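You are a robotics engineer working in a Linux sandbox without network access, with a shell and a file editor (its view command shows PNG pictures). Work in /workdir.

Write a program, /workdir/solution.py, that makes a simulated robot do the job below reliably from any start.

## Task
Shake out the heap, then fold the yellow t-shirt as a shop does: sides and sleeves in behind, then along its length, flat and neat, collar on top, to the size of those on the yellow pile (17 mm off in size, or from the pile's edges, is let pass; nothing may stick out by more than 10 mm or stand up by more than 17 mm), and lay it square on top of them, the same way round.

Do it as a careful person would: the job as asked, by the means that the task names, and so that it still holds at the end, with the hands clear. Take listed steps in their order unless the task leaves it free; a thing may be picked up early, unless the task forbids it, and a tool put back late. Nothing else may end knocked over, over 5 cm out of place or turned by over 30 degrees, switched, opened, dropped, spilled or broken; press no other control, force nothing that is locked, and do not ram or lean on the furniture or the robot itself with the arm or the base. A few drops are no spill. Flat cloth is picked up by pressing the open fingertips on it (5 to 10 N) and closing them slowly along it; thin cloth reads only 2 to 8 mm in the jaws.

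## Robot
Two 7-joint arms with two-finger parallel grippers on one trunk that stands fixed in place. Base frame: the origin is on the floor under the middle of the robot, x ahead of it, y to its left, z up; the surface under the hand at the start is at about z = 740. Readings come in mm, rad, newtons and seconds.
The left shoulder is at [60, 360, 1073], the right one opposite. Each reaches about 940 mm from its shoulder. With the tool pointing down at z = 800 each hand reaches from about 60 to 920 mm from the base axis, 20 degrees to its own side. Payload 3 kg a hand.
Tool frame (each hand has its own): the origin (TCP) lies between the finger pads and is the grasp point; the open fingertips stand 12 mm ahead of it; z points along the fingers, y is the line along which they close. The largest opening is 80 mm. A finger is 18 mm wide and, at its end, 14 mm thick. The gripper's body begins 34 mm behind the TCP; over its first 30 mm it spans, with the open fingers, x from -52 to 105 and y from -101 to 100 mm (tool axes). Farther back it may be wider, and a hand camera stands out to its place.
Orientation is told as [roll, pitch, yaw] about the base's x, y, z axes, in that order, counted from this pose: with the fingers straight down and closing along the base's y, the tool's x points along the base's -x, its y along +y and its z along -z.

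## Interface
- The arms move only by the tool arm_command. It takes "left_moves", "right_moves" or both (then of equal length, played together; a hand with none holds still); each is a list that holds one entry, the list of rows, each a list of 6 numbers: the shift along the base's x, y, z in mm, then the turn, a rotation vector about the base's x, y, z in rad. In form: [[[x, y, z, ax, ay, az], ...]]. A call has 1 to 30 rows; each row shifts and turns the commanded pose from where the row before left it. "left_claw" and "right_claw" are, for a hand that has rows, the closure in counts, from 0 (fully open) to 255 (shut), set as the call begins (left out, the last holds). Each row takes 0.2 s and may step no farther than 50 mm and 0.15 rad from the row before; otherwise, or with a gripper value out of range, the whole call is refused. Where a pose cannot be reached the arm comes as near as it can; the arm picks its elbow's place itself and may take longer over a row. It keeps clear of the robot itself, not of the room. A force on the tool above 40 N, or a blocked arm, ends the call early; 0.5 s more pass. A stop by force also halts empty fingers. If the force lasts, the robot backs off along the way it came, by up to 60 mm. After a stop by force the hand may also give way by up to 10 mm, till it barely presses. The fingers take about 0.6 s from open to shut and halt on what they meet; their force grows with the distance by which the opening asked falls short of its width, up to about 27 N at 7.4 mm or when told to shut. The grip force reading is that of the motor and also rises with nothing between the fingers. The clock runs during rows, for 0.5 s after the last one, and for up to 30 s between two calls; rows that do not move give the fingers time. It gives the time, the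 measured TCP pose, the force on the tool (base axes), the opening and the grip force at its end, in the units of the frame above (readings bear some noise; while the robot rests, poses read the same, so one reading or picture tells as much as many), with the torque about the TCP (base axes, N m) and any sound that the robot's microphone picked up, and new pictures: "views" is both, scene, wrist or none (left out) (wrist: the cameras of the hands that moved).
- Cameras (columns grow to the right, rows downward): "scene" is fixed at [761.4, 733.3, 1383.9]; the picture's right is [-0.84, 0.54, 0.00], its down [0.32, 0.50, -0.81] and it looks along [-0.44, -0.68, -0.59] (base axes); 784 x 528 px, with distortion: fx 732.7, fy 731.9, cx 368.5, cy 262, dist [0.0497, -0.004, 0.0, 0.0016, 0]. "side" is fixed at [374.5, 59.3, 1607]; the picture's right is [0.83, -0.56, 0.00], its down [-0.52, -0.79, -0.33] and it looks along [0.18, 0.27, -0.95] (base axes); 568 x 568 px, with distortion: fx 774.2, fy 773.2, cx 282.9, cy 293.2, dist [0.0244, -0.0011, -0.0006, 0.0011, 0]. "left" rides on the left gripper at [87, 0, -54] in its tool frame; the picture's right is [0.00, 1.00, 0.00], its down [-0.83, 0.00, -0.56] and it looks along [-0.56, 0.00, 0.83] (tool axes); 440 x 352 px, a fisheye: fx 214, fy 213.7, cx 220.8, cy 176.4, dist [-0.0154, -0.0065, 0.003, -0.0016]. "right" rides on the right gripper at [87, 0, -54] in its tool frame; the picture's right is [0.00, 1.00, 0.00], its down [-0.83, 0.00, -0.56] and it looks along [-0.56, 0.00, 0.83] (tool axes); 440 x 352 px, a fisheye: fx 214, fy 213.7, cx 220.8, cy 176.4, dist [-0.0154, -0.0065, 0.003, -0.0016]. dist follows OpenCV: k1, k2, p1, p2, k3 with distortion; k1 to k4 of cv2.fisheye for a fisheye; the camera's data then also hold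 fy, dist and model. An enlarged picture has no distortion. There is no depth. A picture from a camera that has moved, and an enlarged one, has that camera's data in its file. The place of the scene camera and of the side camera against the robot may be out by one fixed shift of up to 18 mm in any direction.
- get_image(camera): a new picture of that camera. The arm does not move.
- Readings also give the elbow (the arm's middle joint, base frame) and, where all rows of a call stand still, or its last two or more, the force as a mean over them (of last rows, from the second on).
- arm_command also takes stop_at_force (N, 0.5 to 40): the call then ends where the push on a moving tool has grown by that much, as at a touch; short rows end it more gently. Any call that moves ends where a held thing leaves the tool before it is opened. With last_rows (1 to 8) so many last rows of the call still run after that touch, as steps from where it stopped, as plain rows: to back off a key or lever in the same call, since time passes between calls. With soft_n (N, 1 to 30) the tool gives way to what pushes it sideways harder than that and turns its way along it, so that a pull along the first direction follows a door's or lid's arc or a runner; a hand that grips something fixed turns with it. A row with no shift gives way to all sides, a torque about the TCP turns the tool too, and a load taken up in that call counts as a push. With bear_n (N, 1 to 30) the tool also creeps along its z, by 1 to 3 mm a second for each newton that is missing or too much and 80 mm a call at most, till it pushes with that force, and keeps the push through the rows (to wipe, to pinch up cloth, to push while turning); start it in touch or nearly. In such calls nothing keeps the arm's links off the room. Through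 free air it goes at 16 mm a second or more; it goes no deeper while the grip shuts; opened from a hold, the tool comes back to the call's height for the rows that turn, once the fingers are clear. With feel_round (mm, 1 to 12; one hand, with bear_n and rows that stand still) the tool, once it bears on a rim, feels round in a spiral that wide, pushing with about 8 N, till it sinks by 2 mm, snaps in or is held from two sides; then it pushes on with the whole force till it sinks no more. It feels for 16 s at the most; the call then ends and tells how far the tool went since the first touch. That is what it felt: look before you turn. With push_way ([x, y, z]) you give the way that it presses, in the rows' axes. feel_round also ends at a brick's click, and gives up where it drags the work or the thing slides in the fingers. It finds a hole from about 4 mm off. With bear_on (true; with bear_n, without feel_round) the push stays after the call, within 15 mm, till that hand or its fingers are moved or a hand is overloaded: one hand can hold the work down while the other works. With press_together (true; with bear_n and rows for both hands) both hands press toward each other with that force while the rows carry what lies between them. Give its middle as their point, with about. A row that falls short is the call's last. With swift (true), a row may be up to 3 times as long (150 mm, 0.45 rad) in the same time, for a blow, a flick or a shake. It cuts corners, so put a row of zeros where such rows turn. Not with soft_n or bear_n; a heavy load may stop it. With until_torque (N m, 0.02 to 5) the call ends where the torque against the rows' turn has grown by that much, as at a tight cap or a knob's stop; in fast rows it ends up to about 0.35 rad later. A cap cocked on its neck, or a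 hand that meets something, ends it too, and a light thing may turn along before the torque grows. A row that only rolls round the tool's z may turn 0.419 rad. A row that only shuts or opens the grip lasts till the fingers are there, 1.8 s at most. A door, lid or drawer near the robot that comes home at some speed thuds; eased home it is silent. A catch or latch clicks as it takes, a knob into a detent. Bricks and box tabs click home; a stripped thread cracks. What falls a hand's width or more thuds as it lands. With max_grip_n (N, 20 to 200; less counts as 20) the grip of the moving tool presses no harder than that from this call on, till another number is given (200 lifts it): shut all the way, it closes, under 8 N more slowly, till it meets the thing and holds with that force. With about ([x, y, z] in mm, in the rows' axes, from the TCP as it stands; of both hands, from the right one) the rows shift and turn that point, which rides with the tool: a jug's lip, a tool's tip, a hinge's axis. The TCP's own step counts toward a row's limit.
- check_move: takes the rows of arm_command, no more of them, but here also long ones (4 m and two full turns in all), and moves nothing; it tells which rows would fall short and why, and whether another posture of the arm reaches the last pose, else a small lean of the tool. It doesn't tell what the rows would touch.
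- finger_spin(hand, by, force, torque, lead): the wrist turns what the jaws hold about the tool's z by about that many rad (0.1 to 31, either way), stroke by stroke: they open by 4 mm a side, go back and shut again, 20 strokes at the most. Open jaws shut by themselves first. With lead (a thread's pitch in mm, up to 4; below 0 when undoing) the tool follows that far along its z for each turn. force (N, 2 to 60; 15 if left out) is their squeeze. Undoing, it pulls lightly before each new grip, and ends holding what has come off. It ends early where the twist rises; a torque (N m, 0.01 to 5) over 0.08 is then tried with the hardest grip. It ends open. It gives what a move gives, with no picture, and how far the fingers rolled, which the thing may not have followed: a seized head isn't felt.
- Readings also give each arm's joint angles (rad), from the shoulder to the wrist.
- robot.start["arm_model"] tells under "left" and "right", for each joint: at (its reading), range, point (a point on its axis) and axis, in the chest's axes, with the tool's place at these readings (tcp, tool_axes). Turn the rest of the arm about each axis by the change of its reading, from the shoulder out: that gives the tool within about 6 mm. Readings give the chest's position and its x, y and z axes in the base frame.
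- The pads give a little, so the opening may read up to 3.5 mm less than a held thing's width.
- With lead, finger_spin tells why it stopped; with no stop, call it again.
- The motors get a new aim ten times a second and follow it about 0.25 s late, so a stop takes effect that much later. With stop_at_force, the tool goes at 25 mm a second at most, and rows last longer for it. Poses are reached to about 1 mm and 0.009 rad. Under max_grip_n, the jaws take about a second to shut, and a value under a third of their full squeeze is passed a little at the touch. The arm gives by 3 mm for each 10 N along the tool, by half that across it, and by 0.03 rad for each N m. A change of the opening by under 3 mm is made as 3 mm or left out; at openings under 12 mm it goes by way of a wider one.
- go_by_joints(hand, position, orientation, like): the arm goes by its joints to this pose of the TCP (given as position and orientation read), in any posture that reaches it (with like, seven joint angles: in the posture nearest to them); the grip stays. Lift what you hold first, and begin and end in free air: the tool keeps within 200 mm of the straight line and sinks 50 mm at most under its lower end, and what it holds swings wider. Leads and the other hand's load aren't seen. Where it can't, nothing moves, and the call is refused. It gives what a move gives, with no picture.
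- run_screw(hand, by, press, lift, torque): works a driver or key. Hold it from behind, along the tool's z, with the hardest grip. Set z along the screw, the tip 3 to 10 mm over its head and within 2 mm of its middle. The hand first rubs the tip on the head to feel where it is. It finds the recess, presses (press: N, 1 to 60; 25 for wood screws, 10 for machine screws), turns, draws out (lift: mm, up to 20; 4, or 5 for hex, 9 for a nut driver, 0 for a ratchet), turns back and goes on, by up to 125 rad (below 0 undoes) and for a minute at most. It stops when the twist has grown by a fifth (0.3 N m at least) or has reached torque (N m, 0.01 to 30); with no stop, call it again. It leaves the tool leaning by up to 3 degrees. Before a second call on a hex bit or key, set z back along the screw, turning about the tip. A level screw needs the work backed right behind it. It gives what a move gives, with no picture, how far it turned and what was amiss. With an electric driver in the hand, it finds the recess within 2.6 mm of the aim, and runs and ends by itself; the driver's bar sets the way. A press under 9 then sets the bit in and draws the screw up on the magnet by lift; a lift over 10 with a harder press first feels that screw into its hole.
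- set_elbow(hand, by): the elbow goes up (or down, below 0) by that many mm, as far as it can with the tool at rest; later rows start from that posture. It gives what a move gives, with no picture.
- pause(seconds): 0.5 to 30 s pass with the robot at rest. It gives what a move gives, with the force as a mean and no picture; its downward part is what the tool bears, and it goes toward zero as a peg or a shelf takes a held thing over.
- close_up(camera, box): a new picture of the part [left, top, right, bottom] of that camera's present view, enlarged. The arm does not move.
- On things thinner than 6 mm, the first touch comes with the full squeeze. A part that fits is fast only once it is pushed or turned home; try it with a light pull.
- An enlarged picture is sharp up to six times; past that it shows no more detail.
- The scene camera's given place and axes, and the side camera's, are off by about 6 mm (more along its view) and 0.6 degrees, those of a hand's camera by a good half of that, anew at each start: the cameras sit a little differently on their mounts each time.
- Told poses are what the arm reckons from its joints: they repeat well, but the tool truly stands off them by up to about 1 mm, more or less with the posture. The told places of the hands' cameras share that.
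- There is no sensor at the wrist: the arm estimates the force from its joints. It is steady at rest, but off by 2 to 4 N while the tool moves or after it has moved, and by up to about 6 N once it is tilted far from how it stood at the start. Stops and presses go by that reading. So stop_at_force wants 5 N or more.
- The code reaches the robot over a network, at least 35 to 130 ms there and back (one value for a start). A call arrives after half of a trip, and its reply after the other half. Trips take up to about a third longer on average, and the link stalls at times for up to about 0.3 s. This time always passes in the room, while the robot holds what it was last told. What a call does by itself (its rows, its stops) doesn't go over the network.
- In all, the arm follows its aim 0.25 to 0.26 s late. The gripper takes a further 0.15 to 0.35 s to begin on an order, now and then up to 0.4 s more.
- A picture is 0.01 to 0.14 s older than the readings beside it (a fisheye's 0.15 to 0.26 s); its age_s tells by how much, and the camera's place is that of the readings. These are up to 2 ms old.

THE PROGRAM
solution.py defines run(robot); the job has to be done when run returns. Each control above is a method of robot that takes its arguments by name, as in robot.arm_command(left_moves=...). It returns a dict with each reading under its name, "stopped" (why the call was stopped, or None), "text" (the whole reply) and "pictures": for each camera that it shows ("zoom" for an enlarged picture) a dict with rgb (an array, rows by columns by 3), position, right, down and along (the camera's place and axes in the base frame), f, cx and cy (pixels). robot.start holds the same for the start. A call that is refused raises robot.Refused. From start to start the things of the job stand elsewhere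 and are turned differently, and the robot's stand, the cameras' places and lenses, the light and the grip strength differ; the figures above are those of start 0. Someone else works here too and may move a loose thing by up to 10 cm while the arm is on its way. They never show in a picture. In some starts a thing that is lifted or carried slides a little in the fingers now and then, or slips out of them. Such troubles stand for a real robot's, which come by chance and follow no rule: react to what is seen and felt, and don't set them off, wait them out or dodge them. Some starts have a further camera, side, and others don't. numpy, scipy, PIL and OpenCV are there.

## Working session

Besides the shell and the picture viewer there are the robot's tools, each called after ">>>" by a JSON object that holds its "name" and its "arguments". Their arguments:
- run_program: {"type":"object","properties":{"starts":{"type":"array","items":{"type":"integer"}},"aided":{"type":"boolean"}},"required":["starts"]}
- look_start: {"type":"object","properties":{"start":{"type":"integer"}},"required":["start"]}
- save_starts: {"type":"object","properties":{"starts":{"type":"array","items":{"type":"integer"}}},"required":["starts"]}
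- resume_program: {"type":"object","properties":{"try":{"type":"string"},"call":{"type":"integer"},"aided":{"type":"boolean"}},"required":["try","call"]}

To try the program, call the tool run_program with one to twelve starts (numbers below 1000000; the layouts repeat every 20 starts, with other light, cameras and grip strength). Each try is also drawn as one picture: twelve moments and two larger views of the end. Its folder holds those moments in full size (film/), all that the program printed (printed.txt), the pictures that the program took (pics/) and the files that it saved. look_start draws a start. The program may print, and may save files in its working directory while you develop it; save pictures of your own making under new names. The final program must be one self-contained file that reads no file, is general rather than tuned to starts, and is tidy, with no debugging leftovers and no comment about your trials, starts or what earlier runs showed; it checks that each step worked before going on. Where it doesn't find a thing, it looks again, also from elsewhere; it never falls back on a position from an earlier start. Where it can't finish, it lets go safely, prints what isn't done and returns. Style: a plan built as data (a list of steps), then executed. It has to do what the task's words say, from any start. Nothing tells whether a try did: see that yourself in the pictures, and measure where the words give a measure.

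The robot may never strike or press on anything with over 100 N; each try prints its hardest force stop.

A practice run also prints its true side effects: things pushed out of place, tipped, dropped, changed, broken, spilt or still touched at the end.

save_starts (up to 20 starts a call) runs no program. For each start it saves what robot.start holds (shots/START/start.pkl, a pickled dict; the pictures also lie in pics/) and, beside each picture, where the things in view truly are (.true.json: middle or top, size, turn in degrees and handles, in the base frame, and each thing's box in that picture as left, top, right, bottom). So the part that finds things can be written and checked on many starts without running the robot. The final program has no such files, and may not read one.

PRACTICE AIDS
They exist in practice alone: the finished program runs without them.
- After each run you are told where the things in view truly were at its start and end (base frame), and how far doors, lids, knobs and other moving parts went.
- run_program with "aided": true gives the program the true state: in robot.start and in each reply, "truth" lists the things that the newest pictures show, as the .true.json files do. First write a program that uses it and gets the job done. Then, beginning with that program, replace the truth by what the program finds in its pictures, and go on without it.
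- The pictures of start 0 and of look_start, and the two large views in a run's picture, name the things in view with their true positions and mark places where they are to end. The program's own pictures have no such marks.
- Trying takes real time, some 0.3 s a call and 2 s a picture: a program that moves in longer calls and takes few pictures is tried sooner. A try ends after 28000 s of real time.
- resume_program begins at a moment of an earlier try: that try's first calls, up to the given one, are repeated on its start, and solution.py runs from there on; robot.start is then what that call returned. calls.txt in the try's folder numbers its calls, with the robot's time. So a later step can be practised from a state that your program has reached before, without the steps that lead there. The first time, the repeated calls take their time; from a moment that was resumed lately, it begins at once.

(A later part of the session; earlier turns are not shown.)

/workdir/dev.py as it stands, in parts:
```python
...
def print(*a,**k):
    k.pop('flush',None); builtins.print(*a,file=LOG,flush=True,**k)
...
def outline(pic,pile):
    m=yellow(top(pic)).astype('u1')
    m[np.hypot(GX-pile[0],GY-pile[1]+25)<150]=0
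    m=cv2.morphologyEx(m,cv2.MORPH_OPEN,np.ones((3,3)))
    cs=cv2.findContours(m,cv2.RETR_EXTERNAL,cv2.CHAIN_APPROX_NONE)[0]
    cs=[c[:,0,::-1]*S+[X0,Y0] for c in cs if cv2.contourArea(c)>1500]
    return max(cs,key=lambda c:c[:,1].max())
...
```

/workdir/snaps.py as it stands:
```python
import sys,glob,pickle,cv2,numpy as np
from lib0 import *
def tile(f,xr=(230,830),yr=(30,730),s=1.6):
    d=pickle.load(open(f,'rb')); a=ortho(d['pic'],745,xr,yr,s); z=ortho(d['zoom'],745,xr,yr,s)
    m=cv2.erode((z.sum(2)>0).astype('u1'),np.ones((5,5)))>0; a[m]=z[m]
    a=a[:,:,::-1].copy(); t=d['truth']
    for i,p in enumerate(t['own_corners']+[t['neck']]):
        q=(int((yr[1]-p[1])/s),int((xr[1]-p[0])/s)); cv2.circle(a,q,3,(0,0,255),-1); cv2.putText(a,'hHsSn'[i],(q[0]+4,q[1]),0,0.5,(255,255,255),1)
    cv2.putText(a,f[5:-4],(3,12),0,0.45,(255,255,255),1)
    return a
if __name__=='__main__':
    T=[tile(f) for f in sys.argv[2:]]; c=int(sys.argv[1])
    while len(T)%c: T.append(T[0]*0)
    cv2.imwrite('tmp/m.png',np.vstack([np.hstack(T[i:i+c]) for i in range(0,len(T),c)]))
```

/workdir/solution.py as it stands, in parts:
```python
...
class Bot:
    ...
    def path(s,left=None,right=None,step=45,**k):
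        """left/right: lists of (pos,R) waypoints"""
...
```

View /workdir/start0/pics/000_scene.png

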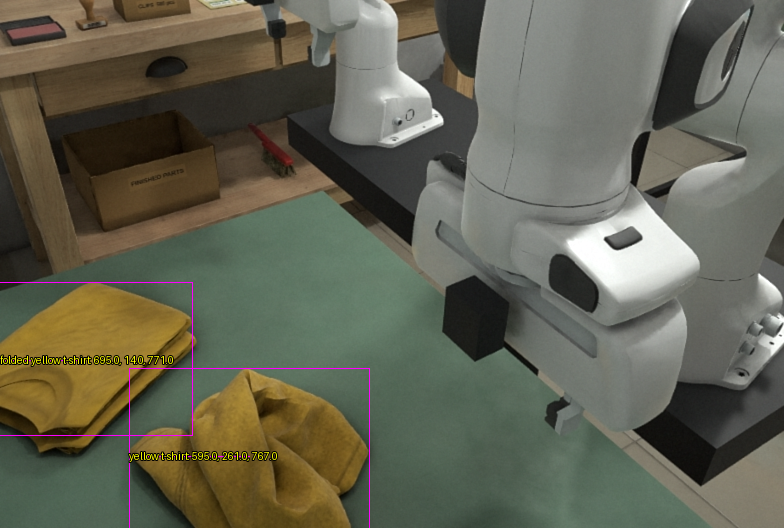

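```bash
cd /workdir; cat lib0.py; python3 snaps.py 5 runs/006_start0/snap_*.pkl runs/006_start1/snap_*.pkl; ls runs/006_start0 runs/007_start0; cat runs/006_start0/calls.txt | cut -c1-150
```

```text
import numpy as np, cv2
def project(cam, P):
    P=np.asarray(P,float)
    d=P-np.asarray(cam['position'])
    x=d@np.asarray(cam['right']); y=d@np.asarray(cam['down']); z=d@np.asarray(cam['along'])
    f=cam['f']; fy=cam.get('fy',f); k=cam.get('dist')
    if cam.get('model')=='fisheye':
        r=np.hypot(x,y)+1e-9; th=np.arctan2(r,z); t2=th*th
        td=th*(1+t2*(k[0]+t2*(k[1]+t2*(k[2]+t2*k[3]))))
        u=x/r*td; v=y/r*td; ok=th<1.3
    else:
        ok=z>1; z=np.where(ok,z,1)
        u=x/z; v=y/z
        if k is not None:
            r2=u*u+v*v; ok&=r2<1.5; g=1+r2*(k[0]+r2*(k[1]+r2*k[4]))
            u,v=u*g+2*k[2]*u*v+k[3]*(r2+2*u*u), v*g+k[2]*(r2+2*v*v)+2*k[3]*u*v
    return np.stack([u*f+cam['cx'],v*fy+cam['cy']],-1),ok
def ortho(cam,z=740,xr=(100,1200),yr=(-400,900),s=2.0):
    xs=np.arange(xr[1],xr[0],-s); ys=np.arange(yr[1],yr[0],-s)
    X,Y=np.meshgrid(xs,ys,indexing='ij')
    uv,ok=project(cam,np.stack([X,Y,np.full_like(X,z)],-1))
    uv[~ok]=-10
    return cv2.remap(np.ascontiguousarray(cam['rgb']),uv[...,0].astype('f4'),uv[...,1].astype('f4'),cv2.INTER_LINEAR)
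def grid(im,xr=(100,1200),yr=(-400,900),s=2.0):
    im=im.copy()
    for x in range(-(-xr[0]//100)*100,xr[1],100):
        r=int((xr[1]-x)/s); cv2.line(im,(0,r),(12,r),(255,255,255),1); cv2.putText(im,str(x),(14,r+4),0,0.35,(255,255,255),1)
        for y in range(-(-yr[0]//100)*100,yr[1],100):
            cv2.circle(im,(int((yr[1]-y)/s),r),1,(255,255,255),-1)
    for y in range(-(-yr[0]//100)*100,yr[1],100):
        c=int((yr[1]-y)/s); cv2.putText(im,str(y),(c-12,12),0,0.35,(255,255,255),1)
    return im
runs/006_start0:
calls.txt
film
film.png
log.txt
pics
printed.txt
snap_0.pkl
snap_1.pkl
snap_2.pkl
snap_3.pkl
solution.py

runs/007_start0:
calls.txt
film
film.png
log.txt
pics
printed.txt
snap_1.pkl
snap_2.pkl
snap_3.pkl
solution.py
1 1.8 s arm_command
2 1.8 s get_image
3 1.9 s close_up
4 5.0 s arm_command
5 6.9 s arm_command
6 10.0 s arm_command
7 11.4 s arm_command
8 15.3 s arm_command
9 17.6 s arm_command
10 19.9 s arm_command
11 20.0 s get_image
12 20.0 s close_up
13 23.8 s arm_command
14 26.4 s arm_command
15 29.1 s arm_command
16 31.8 s arm_command
17 34.5 s arm_command
18 38.4 s arm_command
19 40.7 s arm_command
20 43.7 s arm_command
21 43.7 s get_image
22 43.8 s close_up
23 47.4 s arm_command
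24 49.5 s arm_command
25 53.0 s arm_command
26 55.1 s arm_command
27 57.8 s arm_command
28 62.5 s arm_command
29 65.0 s arm_command
30 69.1 s arm_command
31 69.2 s get_image
32 69.2 s close_up
```

View /workdir/tmp/m.png

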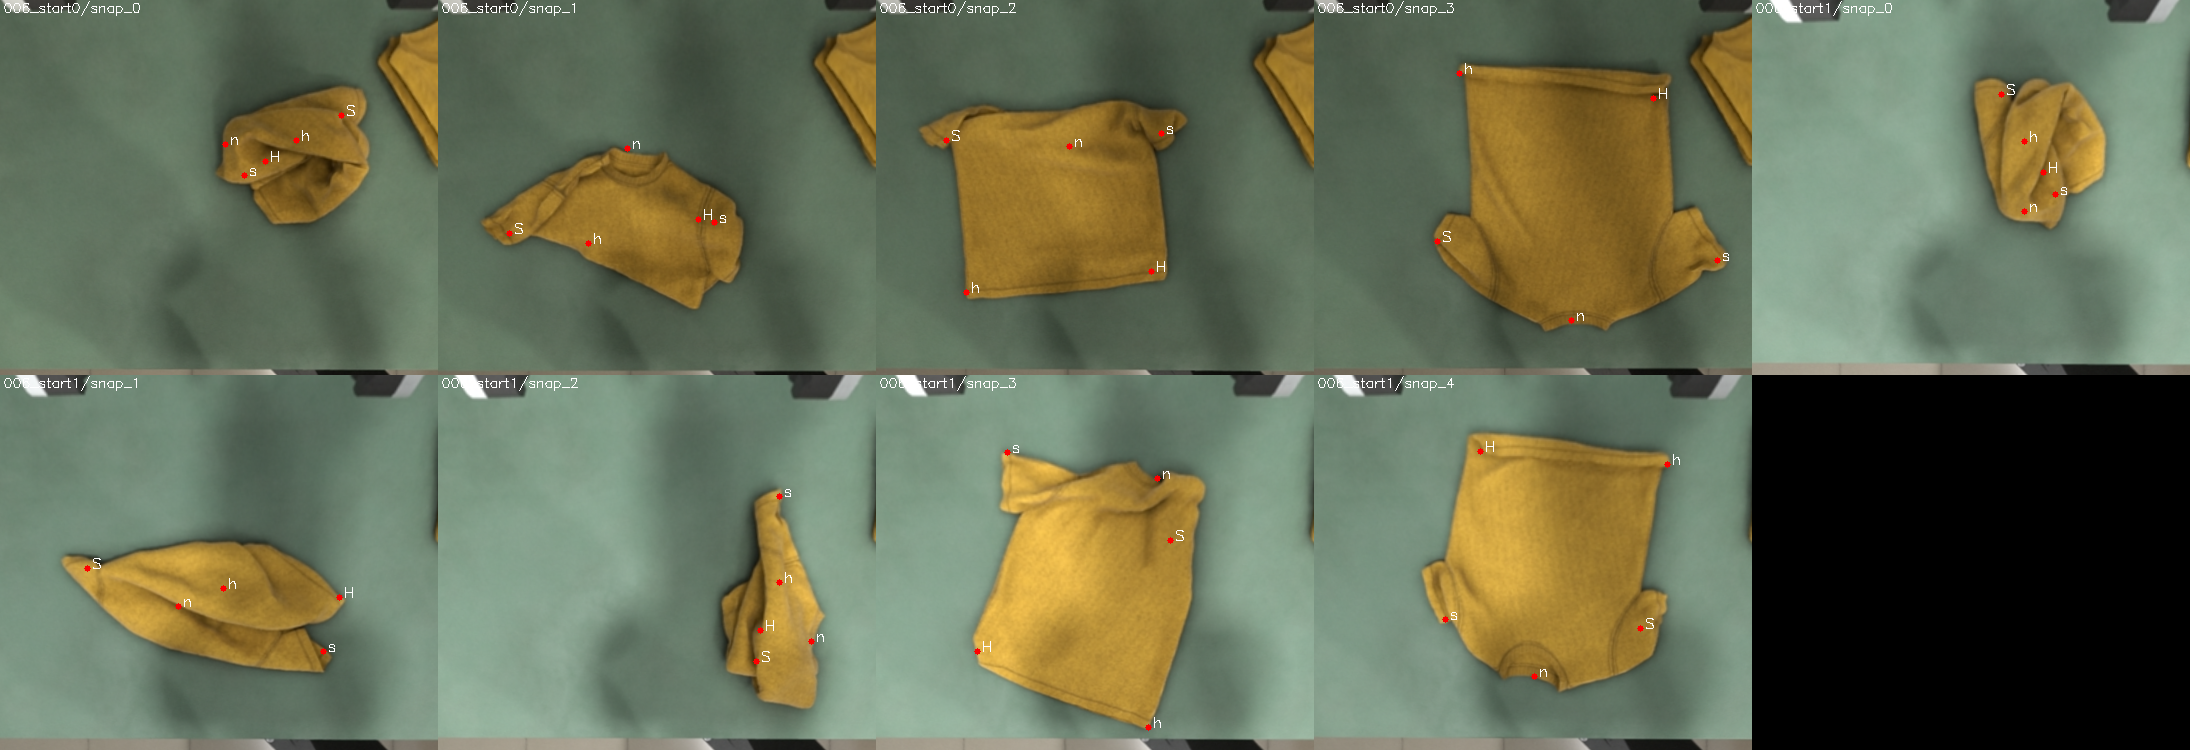

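```bash
cd /workdir; cat > tmp/v.py <<'E'
import sys; sys.path.insert(0,'.')
import pickle,cv2,numpy as np,snaps
T=[snaps.tile(f,(250,800),(20,640),0.9) for f in ['runs/006_start0/snap_3.pkl','runs/007_start0/snap_1.pkl','runs/007_start0/snap_2.pkl','runs/007_start0/snap_3.pkl']]
cv2.imwrite('tmp/m.png',np.vstack([np.hstack(T[:2]),np.hstack(T[2:])]))
E
python3 tmp/v.py; tail -25 runs/007_start0/solution.py
```

```text
        b.rows({h:[[0]*6]*1 for h in hs},bear_n=6,**cl)
    else: b.rows({h:[[0]*6] for h in hs},**cl)
def Rz(a): return Rot.from_euler('z',a,degrees=True).as_matrix()
def grab(b,G,w,z=754.3,hover=830):
    hs=list(G); op={h+'_claw':counts(w) for h in hs}
    b.rows(plan(b,[({h:[([*p,max(hover,z+50)],R)] for h,(p,R) in G.items()},48),({h:[([*p,z+14],R)] for h,(p,R) in G.items()},40),({h:[([*p,z],R)] for h,(p,R) in G.items()},8)]),**op)
    b.rows({h:[[0]*6] for h in hs},**{h+'_claw':255 for h in hs})
def arc(a,e,z0,z1,peak,n=10):
    a=np.array(a,float);e=np.array(e,float)
    return [[*(a+(e-a)*(1-np.cos(t))/2),z0+(z1-z0)*t/np.pi+peak*np.sin(t)] for t in np.linspace(0,np.pi,n+1)[1:]]
def drop(b,hs,w=36,up=60):
    b.rows({h:[[0]*6,[0,0,up/2,0,0,0],[0,0,up/2,0,0,0]] for h in hs},**{h+'_claw':counts(w) for h in hs})
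def fold(b,h,a,e,R,w,peak,z0=754.3,z1=764,step=30):
    grab(b,{h:(a,R)},w,z0)
    b.rows(plan(b,[({h:[(p,None) for p in arc(a,e,z0,z1,peak)]},step)]))
    drop(b,[h])
def run(robot):
    b=Bot(robot)
    fold(b,'left',(462,112),(452,338),rot(-15),36,75)
    snap(b,'1',hz=1100)
    fold(b,'left',(690,172),(686,292),rot(0),36,40)
    snap(b,'2',hz=1100)
    fold(b,'left',(452,526),(460,312),rot(0),36,70,z1=770)
    fold(b,'left',(700,482),(704,368),rot(0),36,40)
    snap(b,'3',hz=1100)
```

View /workdir/tmp/m.png

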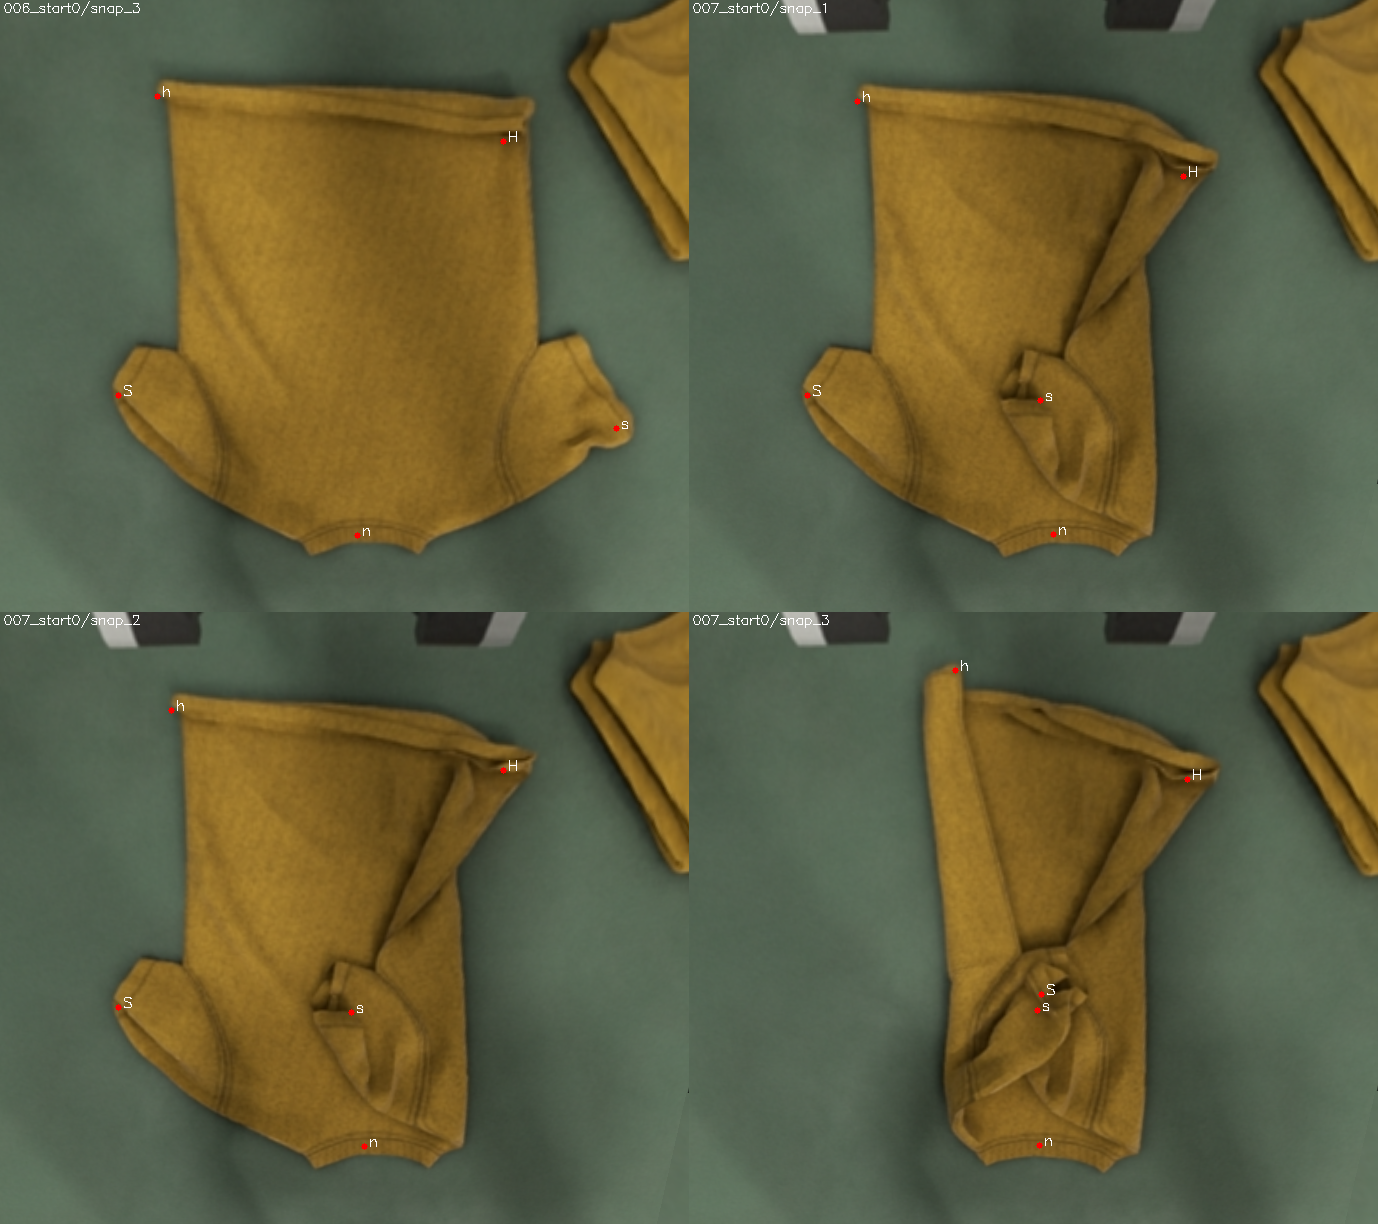

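```bash
cd /workdir; cat > core.py <<'E'
import cv2
import numpy as np
from scipy.optimize import least_squares
from scipy.spatial import cKDTree
from scipy.spatial.transform import Rotation

HANDS = ("left", "right")
DOWN = np.diag([-1.0, 1.0, -1.0])
TABLE = 740.0
PINCH_Z = TABLE + 14.3
SHOULDER = {"left": np.array([60.0, 360.0, 1073.0]), "right": np.array([60.0, -360.0, 1073.0])}
EASY_YAW = {"left": -45.0, "right": 45.0}
STILL = [0.0] * 6


class Trouble(Exception):
    """A step did not work."""


def unit(v):
    return np.asarray(v, float) / max(np.linalg.norm(v), 1e-9)


def heading(degrees):
    return np.array([np.cos(np.radians(degrees)), np.sin(np.radians(degrees))])


def azimuth(v):
    return float(np.degrees(np.arctan2(v[1], v[0])))


def left_of(v):
    return np.array([-v[1], v[0]])


def wrap(degrees, period=360.0):
    return (degrees + period / 2) % period - period / 2


def at(xy, z):
    return np.array([xy[0], xy[1], z], float)


def leaned(lean):
    """Rotation that leans fingers pointing down toward a level vector, by its length in degrees."""
    return Rotation.from_rotvec(np.radians([lean[1], -lean[0], 0.0])).as_matrix()


def wrist_reach(hand, p, fingers):
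    out = at(unit(p[:2] - SHOULDER[hand][:2]), 0.0)
    side = unit(out - fingers * (out @ fingers))
    return np.linalg.norm(p - 210 * fingers - 88 * side - SHOULDER[hand])


def pose(hand, xy, z, yaw, lean=(0.0, 0.0)):
    """Tool pose; the fingers lean outward as far as the arm's length calls for."""
    p = at(xy, z)
    out = unit(p[:2] - SHOULDER[hand][:2])
    for extra in range(0, 42, 2):
        tilt = leaned(np.asarray(lean) + extra * out)
        if wrist_reach(hand, p, -tilt[:, 2]) < 703:
            break
    return p, tilt @ Rotation.from_euler("z", yaw, degrees=True).as_matrix() @ DOWN


def easy_yaw(hand, xy, line):
    """The yaw with the jaws closing along line that leaves the wrist most room to turn."""
    middle = azimuth(np.asarray(xy) - SHOULDER[hand][:2]) + EASY_YAW[hand]
    return middle + wrap(azimuth(line) - 90 - middle, 180)


def counts(opening):
    return int(round(255 * (1 - opening / 80)))


def difference(a, b):
    return np.r_[b[0] - a[0], Rotation.from_matrix(b[1] @ a[1].T).as_rotvec()]


def rows_along(ways, step):
    """Evenly timed rows through each hand's list of poses."""
    legs = {h: [difference(a, b) for a, b in zip(w, w[1:])] for h, w in ways.items()}
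    cost = np.max([[max(np.linalg.norm(d[:3]) / step, np.linalg.norm(d[3:]) / 0.14, 1e-6) for d in ds]
                   for ds in legs.values()], axis=0)
    clock = np.r_[0, np.cumsum(cost)]
    rows = {}
    for hand, way in ways.items():
        poses = []
        for t in np.linspace(0, clock[-1], int(np.ceil(clock[-1])) + 1):
            i = min(np.searchsorted(clock, t, side="right") - 1, len(cost) - 1)
            d = legs[hand][i] * (t - clock[i]) / cost[i]
            poses.append((way[i][0] + d[:3], Rotation.from_rotvec(d[3:]).as_matrix() @ way[i][1]))
        rows[hand] = [difference(a, b) for a, b in zip(poses, poses[1:])]
    return rows


class Arms:
    """Moves the hands along poses and checks that they arrive."""

    def __init__(self, robot):
        self.robot = robot
        self.state = robot.start

    def now(self, hand):
        turn = Rotation.from_euler("xyz", self.state[hand + "_orientation"]).as_matrix()
        return np.array(self.state[hand + "_position"], float), turn @ DOWN

    def play(self, rows, opening=None, **options):
        if opening is not None:
            options.update({h + "_claw": counts(opening) for h in rows})
        for first in range(0, len(next(iter(rows.values()))), 30):
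            moves = {h + "_moves": [[list(map(float, r)) for r in rs[first:first + 30]]] for h, rs in rows.items()}
            self.state = self.robot.arm_command(**moves, **options)
            if self.state["stopped"] or "out of reach" in self.state["text"]:
                return False
        return True

    def move(self, *legs, **options):
        """Each leg is ({hand: poses}, mm per row). True if the hands got to the last poses."""
        last = {h: self.now(h) for h in legs[0][0]}
        rows = {h: [] for h in last}
        for ways, step in legs:
            for hand, more in rows_along({h: [last[h], *w] for h, w in ways.items()}, step).items():
                rows[hand] += more
                last[hand] = ways[hand][-1]
        self.play(rows, **options)
        return all(np.linalg.norm(self.now(h)[0] - last[h][0]) < 6 for h in last)

    def grip(self, hands, opening):
        self.play({h: [STILL] for h in hands}, opening)

    def holds(self, hand):
        return 0.8 < self.state[hand + "_opening"] < 30


CELL = 2.0
ORIGIN = np.array([246.0, -200.0])
GRID = np.stack(np.meshgrid(np.arange(ORIGIN[0], 1000, CELL), np.arange(ORIGIN[1], 860, CELL), indexing="ij"), -1)


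def project(camera, points):
    d = np.asarray(points, float) - camera["position"]
    x, y, z = d @ camera["right"], d @ camera["down"], d @ camera["along"]
    if camera.get("model") == "fisheye":
        r = np.hypot(x, y) + 1e-9
        angle = np.arctan2(r, z)
        scale = angle * np.polyval([*camera["dist"][::-1], 1.0], angle ** 2) / r
    else:
        scale = 1 / np.maximum(z, 1.0)
    return np.stack([x * scale * camera["f"] + camera["cx"],
                     y * scale * camera.get("fy", camera["f"]) + camera["cy"]], -1)


class View:
    """A wide and an enlarged picture from one place, read on level planes."""

    def __init__(self, *pictures):
        self.pictures = pictures

    def colours(self, xy, z):
        points = np.concatenate([xy, np.full(xy.shape[:-1] + (1,), z)], -1)
        out = np.zeros(xy.shape[:-1] + (3,), np.float32)
        for picture in self.pictures:
            uv = project(picture, points).astype(np.float32)
            size = np.array(picture["rgb"].shape[1::-1])
            inside = np.all((uv >= 1) & (uv <= size - 2), -1)
            out[inside] = cv2.remap(np.asarray(picture["rgb"], np.float32), uv, None, cv2.INTER_LINEAR)[inside]
        return out

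    def yellow(self, z):
        r, g, b = np.moveaxis(cv2.GaussianBlur(self.colours(GRID, z), (0, 0), 0.7) + 4, -1, 0)
        mask = ((r - b) > 0.3 * (r + b)) & (r > 0.98 * g)
        return cv2.morphologyEx(mask.astype(np.uint8), cv2.MORPH_OPEN, np.ones((2, 2)), anchor=(0, 0)) if False else mask.astype(np.uint8)


def evenly(polygon, step):
    ring = np.vstack([polygon, polygon[:1]])
    run = np.r_[0, np.cumsum(np.linalg.norm(np.diff(ring, axis=0), axis=1))]
    s = np.arange(0, run[-1], step)
    return np.stack([np.interp(s, run, ring[:, k]) for k in range(2)], -1)


def area(outline):
    return cv2.contourArea(outline.astype(np.float32), True)


def outlines(mask):
    """The large patches of a mask as smooth counter-clockwise outlines, a point every 2 mm."""
    fine = cv2.resize(cv2.GaussianBlur(mask.astype(np.float32), (0, 0), 0.8), None, fx=2, fy=2) > 0.45
    found = []
    for c in cv2.findContours(fine.astype(np.uint8), cv2.RETR_EXTERNAL, cv2.CHAIN_APPROX_NONE)[0]:
        ring = (c[:, 0, ::-1] - 0.5) * CELL / 2 + ORIGIN
        if abs(area(ring)) > 6000:
            ring = ring if area(ring) > 0 else ring[::-1]
            found.append(evenly(np.mean([np.roll(ring, k, 0) for k in range(-2, 3)], 0), 2.0))
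    return found


def middle(outline):
    m = cv2.moments(outline.astype(np.float32))
    return np.array([m["m10"], m["m01"]]) / m["m00"]


HALF_SHIRT = np.array([[161, 0], [161, 258], [198, 250], [250, 322], [135, 395], [56, 430], [50, 442], [25, 433]], float)
SHIRT = np.vstack([HALF_SHIRT, HALF_SHIRT[::-1] * [-1, 1]])


class Frame:
    """Place of a shape on the table: u runs to its right, v along it."""

    def __init__(self, origin, along):
        self.origin, self.v = np.asarray(origin, float), unit(along)
        self.u = -left_of(self.v)

    def world(self, uv):
        return self.origin + np.asarray(uv, float) @ [self.u, self.v]

    def local(self, xy):
        return (np.asarray(xy, float) - self.origin) @ np.array([self.u, self.v]).T


def fit_shape(shape, outline):
    """Frame in which the shape lies best on the outline, and each model point's distance from it."""
    model, tree, centre = evenly(shape, 8.0), cKDTree(outline), middle(shape)

    def gaps(x):
        return tree.query(Frame(x[:2], heading(x[2])).world(model - centre))[0]

    tries = sorted(([*middle(outline), a] for a in range(0, 360, 10)), key=lambda x: gaps(x).mean())[:6]
    best = min((least_squares(gaps, x, loss="cauchy", f_scale=4.0, diff_step=1e-3) for x in tries), key=lambda r: r.cost).x
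    frame = Frame(best[:2], heading(best[2]))
    return Frame(frame.world(-centre), frame.v), model, gaps(best)
E
cat > tmp/t1.py <<'E'
import sys; sys.path.insert(0,'.')
from core import *
import pickle,snaps,time
T=[]
for f in sys.argv[1:]:
    d=pickle.load(open(f,'rb')); v=View(d['pic'],d['zoom']); t0=time.time()
    C=max(outlines(v.yellow(743)),key=lambda c:middle(c)[1]); F,m,g=fit_shape(SHIRT,C); print(f,F.origin,azimuth(F.v),np.mean(g<6),area(C)/area(SHIRT),time.time()-t0)
    xr=(230,830);yr=(30,730);s=1.3
    a=snaps.tile(f,xr,yr,s); px=lambda P:np.stack([(yr[1]-P[:,1])/s,(xr[1]-P[:,0])/s],-1).round().astype(np.int32)
    cv2.polylines(a,[px(F.world(SHIRT))],True,(255,255,255),1); cv2.polylines(a,[px(C)],True,(255,0,0),1); T.append(a)
cv2.imwrite('tmp/m.png',np.hstack(T))
E
python3 tmp/t1.py runs/006_start0/snap_3.pkl runs/006_start1/snap_4.pkl $(ls runs/006_start8/snap_*.pkl | tail -1); python3 - <<'E'
import json
for k in range(20):
    t=json.load(open(f'/workdir/shots/{k}/pics/000_scene.true.json'))['things']
    print(k,[(o['name'][:6],o.get('foot_top_z'),o.get('size'),o.get('yaw'),o['centre']) for o in t if o['name']!='yellow t-shirt'])
E
```

```text
runs/006_start0/snap_3.pkl [740.35311996 324.8953465 ] -178.278576813407 0.583732057416268 0.9515731710994833 0.2106635570526123
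runs/006_start1/snap_4.pkl [761.59092887 318.47881497] 170.5767241199581 0.28708133971291866 0.8202034972271732 0.1471719741821289
runs/006_start8/snap_4.pkl [751.40156357 345.13117936] -175.4038393131431 0.507177033492823 0.8779506435890031 0.13848400115966797
0 [('folded', [761.0, 782.0], [189.0, 229.0, 21.0], -60.0, [695.0, 14.0, 771.0])]
1 [('folded', [761.0, 782.0], [189.0, 229.0, 21.0], -93.0, [657.0, -64.0, 771.0]), ('folded', [738.0, 762.0], [189.0, 229.0, 21.0], -96.0, [667.0, -64.0, 750.0])]
2 [('folded', [761.0, 782.0], [189.0, 229.0, 21.0], -99.0, [620.0, 41.0, 771.0]), ('folded', [738.0, 762.0], [189.0, 229.0, 21.0], -101.0, [630.0, 37.0, 750.0])]
3 [('folded', [761.0, 782.0], [189.0, 229.0, 21.0], -83.0, [568.0, -47.0, 771.0]), ('folded', [738.0, 762.0], [189.0, 229.0, 21.0], -86.0, [580.0, -38.0, 750.0])]
4 [('folded', [761.0, 782.0], [189.0, 229.0, 21.0], -77.0, [569.0, -55.0, 771.0]), ('folded', [738.0, 762.0], [189.0, 229.0, 21.0], -79.0, [579.0, -43.0, 750.0])]
5 [('folded', [761.0, 782.0], [189.0, 229.0, 21.0], -90.0, [593.0, -59.0, 771.0]), ('folded', [738.0, 762.0], [189.0, 229.0, 21.0], -93.0, [603.0, -56.0, 750.0])]
6 [('folded', [761.0, 782.0], [189.0, 229.0, 21.0], -105.0, [712.0, -33.0, 771.0]), ('folded', [738.0, 762.0], [189.0, 229.0, 21.0], -107.0, [721.0, -33.0, 750.0])]
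7 [('folded', [761.0, 782.0], [189.0, 229.0, 21.0], -100.0, [689.0, -18.0, 771.0]), ('folded', [738.0, 762.0], [189.0, 229.0, 21.0], -103.0, [699.0, -21.0, 750.0])]
8 [('folded', [761.0, 782.0], [189.0, 229.0, 21.0], -115.0, [582.0, -11.0, 771.0]), ('folded', [738.0, 762.0], [189.0, 229.0, 21.0], -118.0, [591.0, -6.0, 750.0])]
9 [('folded', [761.0, 782.0], [189.0, 229.0, 21.0], -64.0, [607.0, -16.0, 771.0]), ('folded', [738.0, 762.0], [189.0, 229.0, 21.0], -66.0, [614.0, -10.0, 750.0])]
10 [('folded', [761.0, 782.0], [189.0, 229.0, 21.0], -93.0, [737.0, 36.0, 771.0]), ('folded', [738.0, 762.0], [189.0, 229.0, 21.0], -96.0, [747.0, 36.0, 750.0])]
11 [('folded', [761.0, 782.0], [189.0, 229.0, 21.0], -83.0, [702.0, -45.0, 771.0])]
12 [('folded', [761.0, 782.0], [189.0, 229.0, 21.0], -66.0, [710.0, -38.0, 771.0])]
13 [('folded', [761.0, 782.0], [189.0, 229.0, 21.0], -102.0, [648.0, -12.0, 771.0]), ('folded', [738.0, 762.0], [189.0, 229.0, 21.0], -105.0, [658.0, -13.0, 750.0])]
14 [('folded', [761.0, 782.0], [189.0, 229.0, 21.0], -83.0, [633.0, -37.0, 771.0]), ('folded', [738.0, 762.0], [189.0, 229.0, 21.0], -86.0, [644.0, -27.0, 750.0])]
15 [('folded', [761.0, 782.0], [189.0, 229.0, 21.0], -78.0, [687.0, -15.0, 771.0]), ('folded', [738.0, 762.0], [189.0, 229.0, 21.0], -81.0, [698.0, -3.0, 750.0])]
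16 [('folded', [761.0, 782.0], [189.0, 229.0, 21.0], -114.0, [583.0, -14.0, 771.0]), ('folded', [738.0, 762.0], [189.0, 229.0, 21.0], -117.0, [592.0, -10.0, 750.0])]
17 [('folded', [761.0, 782.0], [189.0, 229.0, 21.0], -77.0, [654.0, -49.0, 771.0]), ('folded', [738.0, 762.0], [189.0, 229.0, 21.0], -80.0, [665.0, -37.0, 750.0])]
18 [('folded', [761.0, 782.0], [189.0, 229.0, 21.0], -95.0, [691.0, -46.0, 771.0]), ('folded', [738.0, 762.0], [189.0, 229.0, 21.0], -98.0, [701.0, -48.0, 750.0])]
19 [('folded', [761.0, 782.0], [189.0, 229.0, 21.0], -74.0, [593.0, -8.0, 771.0]), ('folded', [738.0, 762.0], [189.0, 229.0, 21.0], -76.0, [603.0, 4.0, 750.0])]
```

View /workdir/tmp/m.png

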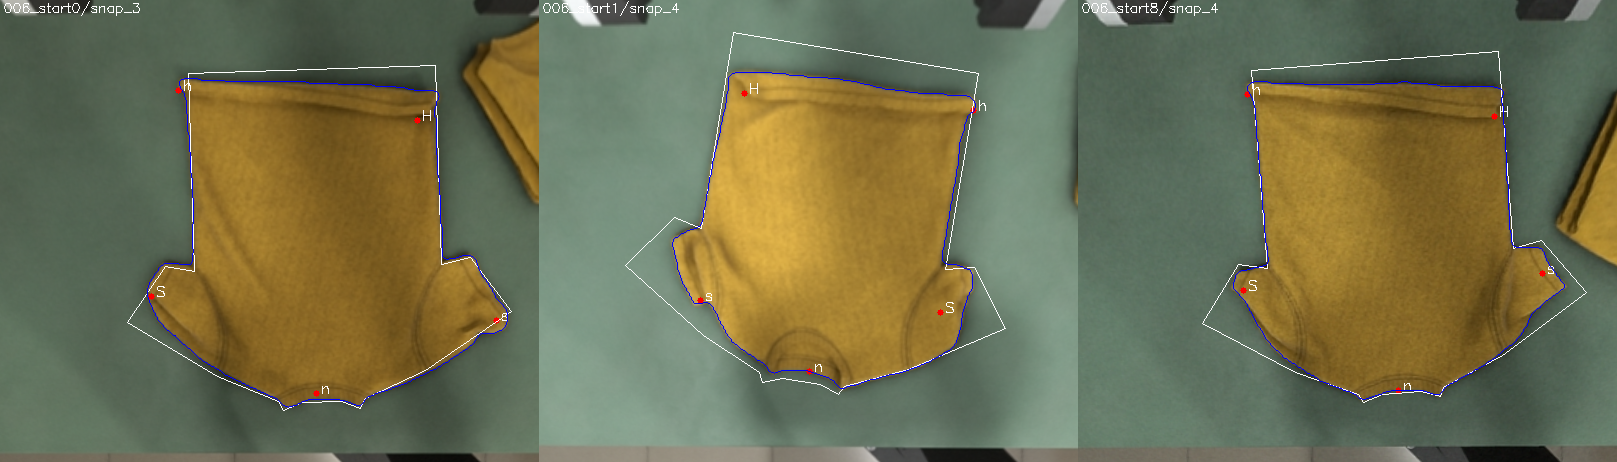

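```bash
cd /workdir; python3 - <<'E'
s=open('core.py').read()
s=s.replace("return cv2.morphologyEx(mask.astype(np.uint8), cv2.MORPH_OPEN, np.ones((2, 2)), anchor=(0, 0)) if False else mask.astype(np.uint8)","return mask.astype(np.uint8)")
open('core.py','w').write(s)
E
cat > harness.py <<'E'

# ---------------- dev harness
import time, pickle, builtins, os
LOG=open('log.txt','w')
def print(*a,**k): builtins.print(*a,file=LOG,flush=True)
np.set_printoptions(precision=1,suppress=True)
class Spy:
    def __init__(s,r): s.r=r; s.start=r.start; s.n=0; s.tr=None; s.k=0; s.all=None; s.t=0
    def __getattr__(s,name):
        def f(**k):
            if name!='check_move': s.n+=1
            t0=time.time(); r=getattr(s.r,name)(**k)
            if name=='arm_command':
                s.t=r['t']; why=(r.get('stopped') or '')[:90]
                if 'out of reach' in r['text']: why+=r['text'][:260].replace('\n',' ')
                print(f"[{s.n} {time.time()-t0:.0f}s] t={r['t']:.1f} {why}",*[f"|{h[0]} {np.round(r[h+'_position']).astype(int)} F{np.round(r[h+'_wrist_force']).astype(int)} o{r[h+'_opening']}" for h in HANDS if h+'_moves' in k])
            if r.get('truth'):
                tr=r['truth']; s.all=tr if isinstance(tr,list) else tr.get('things',[])
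                for o in s.all:
                    if o['name']=='yellow t-shirt': s.tr=o
            return r
        return f
def keep(spy,view,name,**more):
    spy.k+=1
    pickle.dump(dict(pic=view.pictures[0],zoom=view.pictures[-1],truth=spy.tr,all=spy.all,**more),open(f'snap_{spy.k:02d}{name}.pkl','wb'))
    print('SNAP',spy.k,name,'call',spy.n,{k:spy.tr[k] for k in('lies_open','top_z')} if spy.tr else '')
E
cat > exp.py <<'E'
PARK=([330,-170],1000,30)
def look(arms,centre,z=1170,plane=743,span=330):
    out=unit(np.asarray(centre)-SHOULDER['left'][:2])
    ways={'left':[pose('left',centre+85*out,z,azimuth(out),-20*out)],'right':[pose('right',*PARK)]}
    arms.move((ways,48),opening=80)
    wide=arms.robot.get_image(camera='left')['pictures']['left']
    uv=project(wide,[at(centre+span*heading(a),plane) for a in range(0,360,30)])
    lo,hi=uv.min(0),uv.max(0); side=min(max(hi-lo),350); c=np.clip((lo+hi)/2,side/2,np.array([440,352])-side/2)
    box=[int(x) for x in (*(c-side/2),*(c+side/2))]
    return View(wide,arms.robot.close_up(camera='left',box=box)['pictures']['zoom'])
def shirt_outline(view,pile):
    m=view.yellow(743); m[np.linalg.norm(GRID-pile+[0,25],axis=-1)<150]=0
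    return max(outlines(m),key=lambda c:middle(c)[1])
def pinch(arms,grips,opening,z=PINCH_Z):
    def level(h): return {hand:[pose(hand,xy,h,yaw,lean)] for hand,(xy,yaw,lean) in grips.items()}
    arms.move((level(z+80),48),(level(z+14),40),(level(z),8),opening=opening)
    arms.grip(grips,0)
def tilted_z(opening,tilt):
    t=np.radians(abs(tilt)); return PINCH_Z-12+12*np.cos(t)+(opening/2+10)*np.sin(t)
def lay_two(arms,pl,pr,P,hang=420,end=(745,335),course=-25):
    a=azimuth(pl-pr); D=np.linalg.norm(pl-pr); turn=wrap(course+90-a); yaw={'left':a-180,'right':a}; side={'left':1,'right':-1}
    pinch(arms,{'left':(pl,yaw['left'],(0,0)),'right':(pr,yaw['right'],(0,0))},P['hw'])
    e=heading(course); end=np.array(end,float); start=end-e*(hang+P['drag'])
    def both(*stops): return {h:[pose(h,c+side[h]*D/2*heading(a+turn*f),z,yaw[h]+turn*f) for c,z,f in stops] for h in HANDS}
    c0=(pl+pr)/2; high=start+e*100; top=TABLE+hang+50
    arms.move((both((c0,860,0),*[(c0+(high-c0)*f,860+(top-860)*min(1,1.4*f),f) for f in(.25,.5,.75,1)]),48))
    sw=np.r_[e*70,60,0,0,0]
    arms.play({h:[sw,-sw]*2 for h in HANDS},swift=True)
    arms.move((both((start,top-10,1)),48),(both((start+e*80,TABLE+hang-30,1),(start+e*(80+.3*hang),TABLE+.6*hang,1),(end-e*90,810,1),(end,P['hz'],1)),40))
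    arms.play({h:[STILL,[*(e*5),30,0,0,0],[0,0,40,0,0,0]] for h in HANDS},opening=50)
def fold(arms,a,b,w,peak,tin,tout,z0=None,z1=762,step=30,hand='left'):
    e=unit(b-a); yaw=easy_yaw(hand,a,e); z0=tilted_z(w,tin) if z0 is None else z0
    pinch(arms,{hand:(a,yaw,e*tin)},w,z0)
    way=[pose(hand,a+(b-a)*(1-np.cos(t))/2,z0+(z1-z0)*t/np.pi+peak*np.sin(t),yaw,e*(tin+(-tout-tin)*t/np.pi)) for t in np.linspace(0,np.pi,11)[1:]]
    arms.move(({hand:way},step))
    arms.play({hand:[STILL,[*(e*12),10,0,0,0],[*(e*5),45,0,0,0]]},opening=30)
def edge(C,F,uv,into):
    """outline point on the model line through uv along 'into', outermost"""
    L=F.local(C); d=L-uv; into=unit(into); near=np.abs(d@left_of(into))<4
    if not near.any(): return C[np.argmin(np.linalg.norm(d,axis=1))]
    return C[near][np.argmin(d[near]@into)]
def run(robot):
    spy=Spy(robot); arms=Arms(spy); pile=np.array([695,14.]); pv=heading(30)
    P=dict(hw=32,hd=3,drag=70,hz=768,w=32,d=3,tin=0,tout=20)
    v=look(arms,np.array([520,400.])); keep(spy,v,'T'); C=shirt_outline(v,pile)
    O=np.array(spy.tr['own_corners'])[:2,:2]; O=O[np.argsort(-O[:,1])]; n=unit(O[0]-O[1]); e=-left_of(n)
    Q=[C[np.argmax(C@(-e+s*n))] for s in(1,-1)]; n=unit(Q[0]-Q[1]); F=Frame(Q[0],-left_of(n)); W=np.linalg.norm(Q[0]-Q[1]); print('hem',Q,W)
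    pl,pr=[edge(C,F,[u,0],[0,1])+F.v*P['hd'] for u in(14,W-14)]
    lay_two(arms,pl,pr,P)
    mid=np.array([560,420.])
    v=look(arms,mid); keep(spy,v,'flat'); C=shirt_outline(v,pile); F,m,g=fit_shape(SHIRT,C); print('fit',F.origin,azimuth(F.v),np.mean(g<6))
    half=92
    def side(s,vv,peak):
        a=edge(C,F,[s*161,vv],[-s,0])-s*F.u*P['d']; L=F.local(a); b=F.world([s*2*half-L[0],L[1]])
        print('fold',L); fold(arms,a,b,P['w'],peak,P['tin'],P['tout'])
    v0=max(F.local(C)[np.abs(F.local(C)[:,0])<130][:,1].min(),0)
    for s in(1,-1):
        side(s,v0+35,40)
        v=look(arms,mid); keep(spy,v,'hem'); C=shirt_outline(v,pile)
        side(s,285,70)
        v=look(arms,mid); keep(spy,v,'sleeve'); C=shirt_outline(v,pile)
E
cat core.py harness.py exp.py > solution.py; python3 -c "import ast;ast.parse(open('solution.py').read())"
```

```text
(no output)
```

>>> {"name": "resume_program", "arguments": {"try": "006_start0", "call": 22, "aided": true}}

```text
start 0: the program ran to its end; ended at 121 s after 40 calls; force stops 0; side effects: none; picture: runs/010_start0/film.png
truly, at the start (base frame, mm): yellow t-shirt middle [595.0, 261.0, 767.0], its own corners (two of the hem, then the upper outer ends) [[605.0, 256.0, 741.0], [572.0, 305.0, 741.0], [550.0, 339.0, 742.0], [645.0, 184.0, 741.0]], the middle of its top edge [599.0, 369.0, 743.0], 25% lying open; folded yellow t-shirt middle [695.0, 14.0, 771.0], turned -60.0 degrees
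truly, at the end (base frame, mm): yellow t-shirt middle [610.0, 473.0, 748.0], its own corners (two of the hem, then the upper outer ends) [[620.0, 216.0, 753.0], [733.0, 470.0, 753.0], [447.0, 546.0, 743.0], [825.0, 480.0, 741.0]], the middle of its top edge [604.0, 615.0, 744.0], 54% lying open
```

```bash
cd /workdir; cat > sn.py <<'E'
import snaps,cv2,numpy as np,sys,glob,os
# sn.py RUNGLOB COLS SCALE [pattern] [x0 x1 y0 y1]
runs=sorted(glob.glob('runs/'+sys.argv[1]+'*'),key=lambda r:(r[5:8],len(r),r)); c=int(sys.argv[2]); s=float(sys.argv[3]); pat=sys.argv[4] if len(sys.argv)>4 else ''
a=[float(x) for x in sys.argv[5:]] or [260,880,120,760]
T=[snaps.tile(f,(a[0],a[1]),(a[2],a[3]),s) for r in runs for p in pat.split(',') for f in sorted(glob.glob(r+'/snap_*'+p+'*.pkl'))]
c=min(c,len(T))
while len(T)%c: T.append(T[0]*0)
cv2.imwrite('tmp/m.png',np.vstack([np.hstack(T[i:i+c]) for i in range(0,len(T),c)]))
E
python3 sn.py 010 3 1.4; cat runs/010_start0/log.txt | cut -c1-170
```

```text
[1 1s] t=44.8  |l [ 605  408 1170] F[0 1 0] o80.0 |r [ 331 -170 1000] F[ 1  0 -1] o80.0
SNAP 1 T call 3 {'lies_open': 0.64, 'top_z': 780.0}
hem [array([352.8, 583.3]), array([385.8, 269.3])] 315.7362037039158
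[4 6s] t=48.7  |l [356 573 755] F[0 0 3] o31.6 |r [385 281 756] F[0 1 4] o31.9
[5 7s] t=49.8  |l [356 572 755] F[1 0 3] o0.9 |r [385 280 756] F[0 0 4] o1.2
[6 8s] t=51.1 stopped in row 3 (right hand): the held thing left the tool; the commanded pose is now the |l [357 574 859] F[ 0  0 -1] o0.6 |r [383 282 858] F[ 0 -1  2] o0
[7 10s] t=53.2  |l [359 573 859] F[1 0 0] o0.6 |r [386 280 858] F[0 0 1] o0.0
[8 38s] t=59.9  |l [806 470 768] F[2 0 0] o0.6 |r [682 203 769] F[ 1 -1  1] o0.0
[9 9s] t=62.5  |l [811 466 838] F[2 0 0] o49.6 |r [685 202 838] F[0 0 0] o49.9
[10 3s] t=66.4  |l [ 643  429 1170] F[3 0 0] o79.4 |r [ 330 -170  999] F[-1  0  1] o79.7
SNAP 2 flat call 12 {'lies_open': 0.34, 'top_z': 805.0}
fit [542.1 677.9] -76.148112643292 0.1722488038277512
fold [157.6  38.8]
[13 9s] t=70.2  |l [399 603 756] F[0 0 5] o32.2
[14 7s] t=71.4  |l [399 603 756] F[0 1 6] o1.9
[15 13s] t=73.1  |l [525 634 762] F[1 0 5] o1.9
[16 34s] t=75.5  |l [541 638 815] F[1 0 0] o29.8
[17 8s] t=78.4  |l [ 645  430 1169] F[0 1 0] o79.7 |r [ 330 -170 1000] F[-1  0  1] o79.7
SNAP 3 hem call 19 {'lies_open': 0.34, 'top_z': 803.0}
fold [-156.3  281.3]
[20 6s] t=82.1  |l [761 442 756] F[0 0 5] o31.9
[21 25s] t=87.6  |l [761 442 756] F[2 1 4] o2.2
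[22 29s] t=93.2  |l [278 323 760] F[2 0 0] o2.2
[23 11s] t=95.3 stopped in row 3 (left hand): the arm was blocked (arm near the robot's body); the commandt: 95.3 left_position: [267.7, 319.9, 771.0] left_orientation: [
[24 4s] t=96.9 t: 96.9 left_position: [331.7, 339.9, 835.2] left_orientation: [0.255, 0.016, -1.08] left_wrist_force: [0.4, 0.5, -1.8] left_moment: [0.14, 0.02, -0.08] le
SNAP 4 sleeve call 26 {'lies_open': 0.36, 'top_z': 802.0}
fold [-55.6  38.6]
[27 2s] t=100.2  |l [605 654 755] F[0 1 1] o32.2
[28 1s] t=101.4  |l [605 654 754] F[-1  1 -1] o0.0
[29 1s] t=102.8  |l [677 672 764] F[1 1 0] o0.0
[30 1s] t=104.4  |l [693 675 818] F[1 1 0] o30.1
[31 2s] t=107.2  |l [ 644  430 1170] F[ 0  2 -2] o79.7 |r [ 330 -170 1000] F[0 0 0] o79.7
SNAP 5 hem call 33 {'lies_open': 0.36, 'top_z': 802.0}
fold [ 43.6 281.1]
[34 5s] t=110.9  |l [567 394 754] F[ 2 -1  0] o32.2
[35 9s] t=112.8  |l [567 394 755] F[1 1 0] o1.6
[36 14s] t=115.6  |l [832 459 763] F[ 1 -1  1] o1.6
[37 8s] t=117.3  |l [848 464 817] F[1 2 1] o30.7
[38 3s] t=120.4  |l [ 644  431 1169] F[2 1 1] o80.0 |r [ 330 -170 1000] F[0 0 1] o79.7
SNAP 6 sleeve call 40 {'lies_open': 0.54, 'top_z': 778.0}
```

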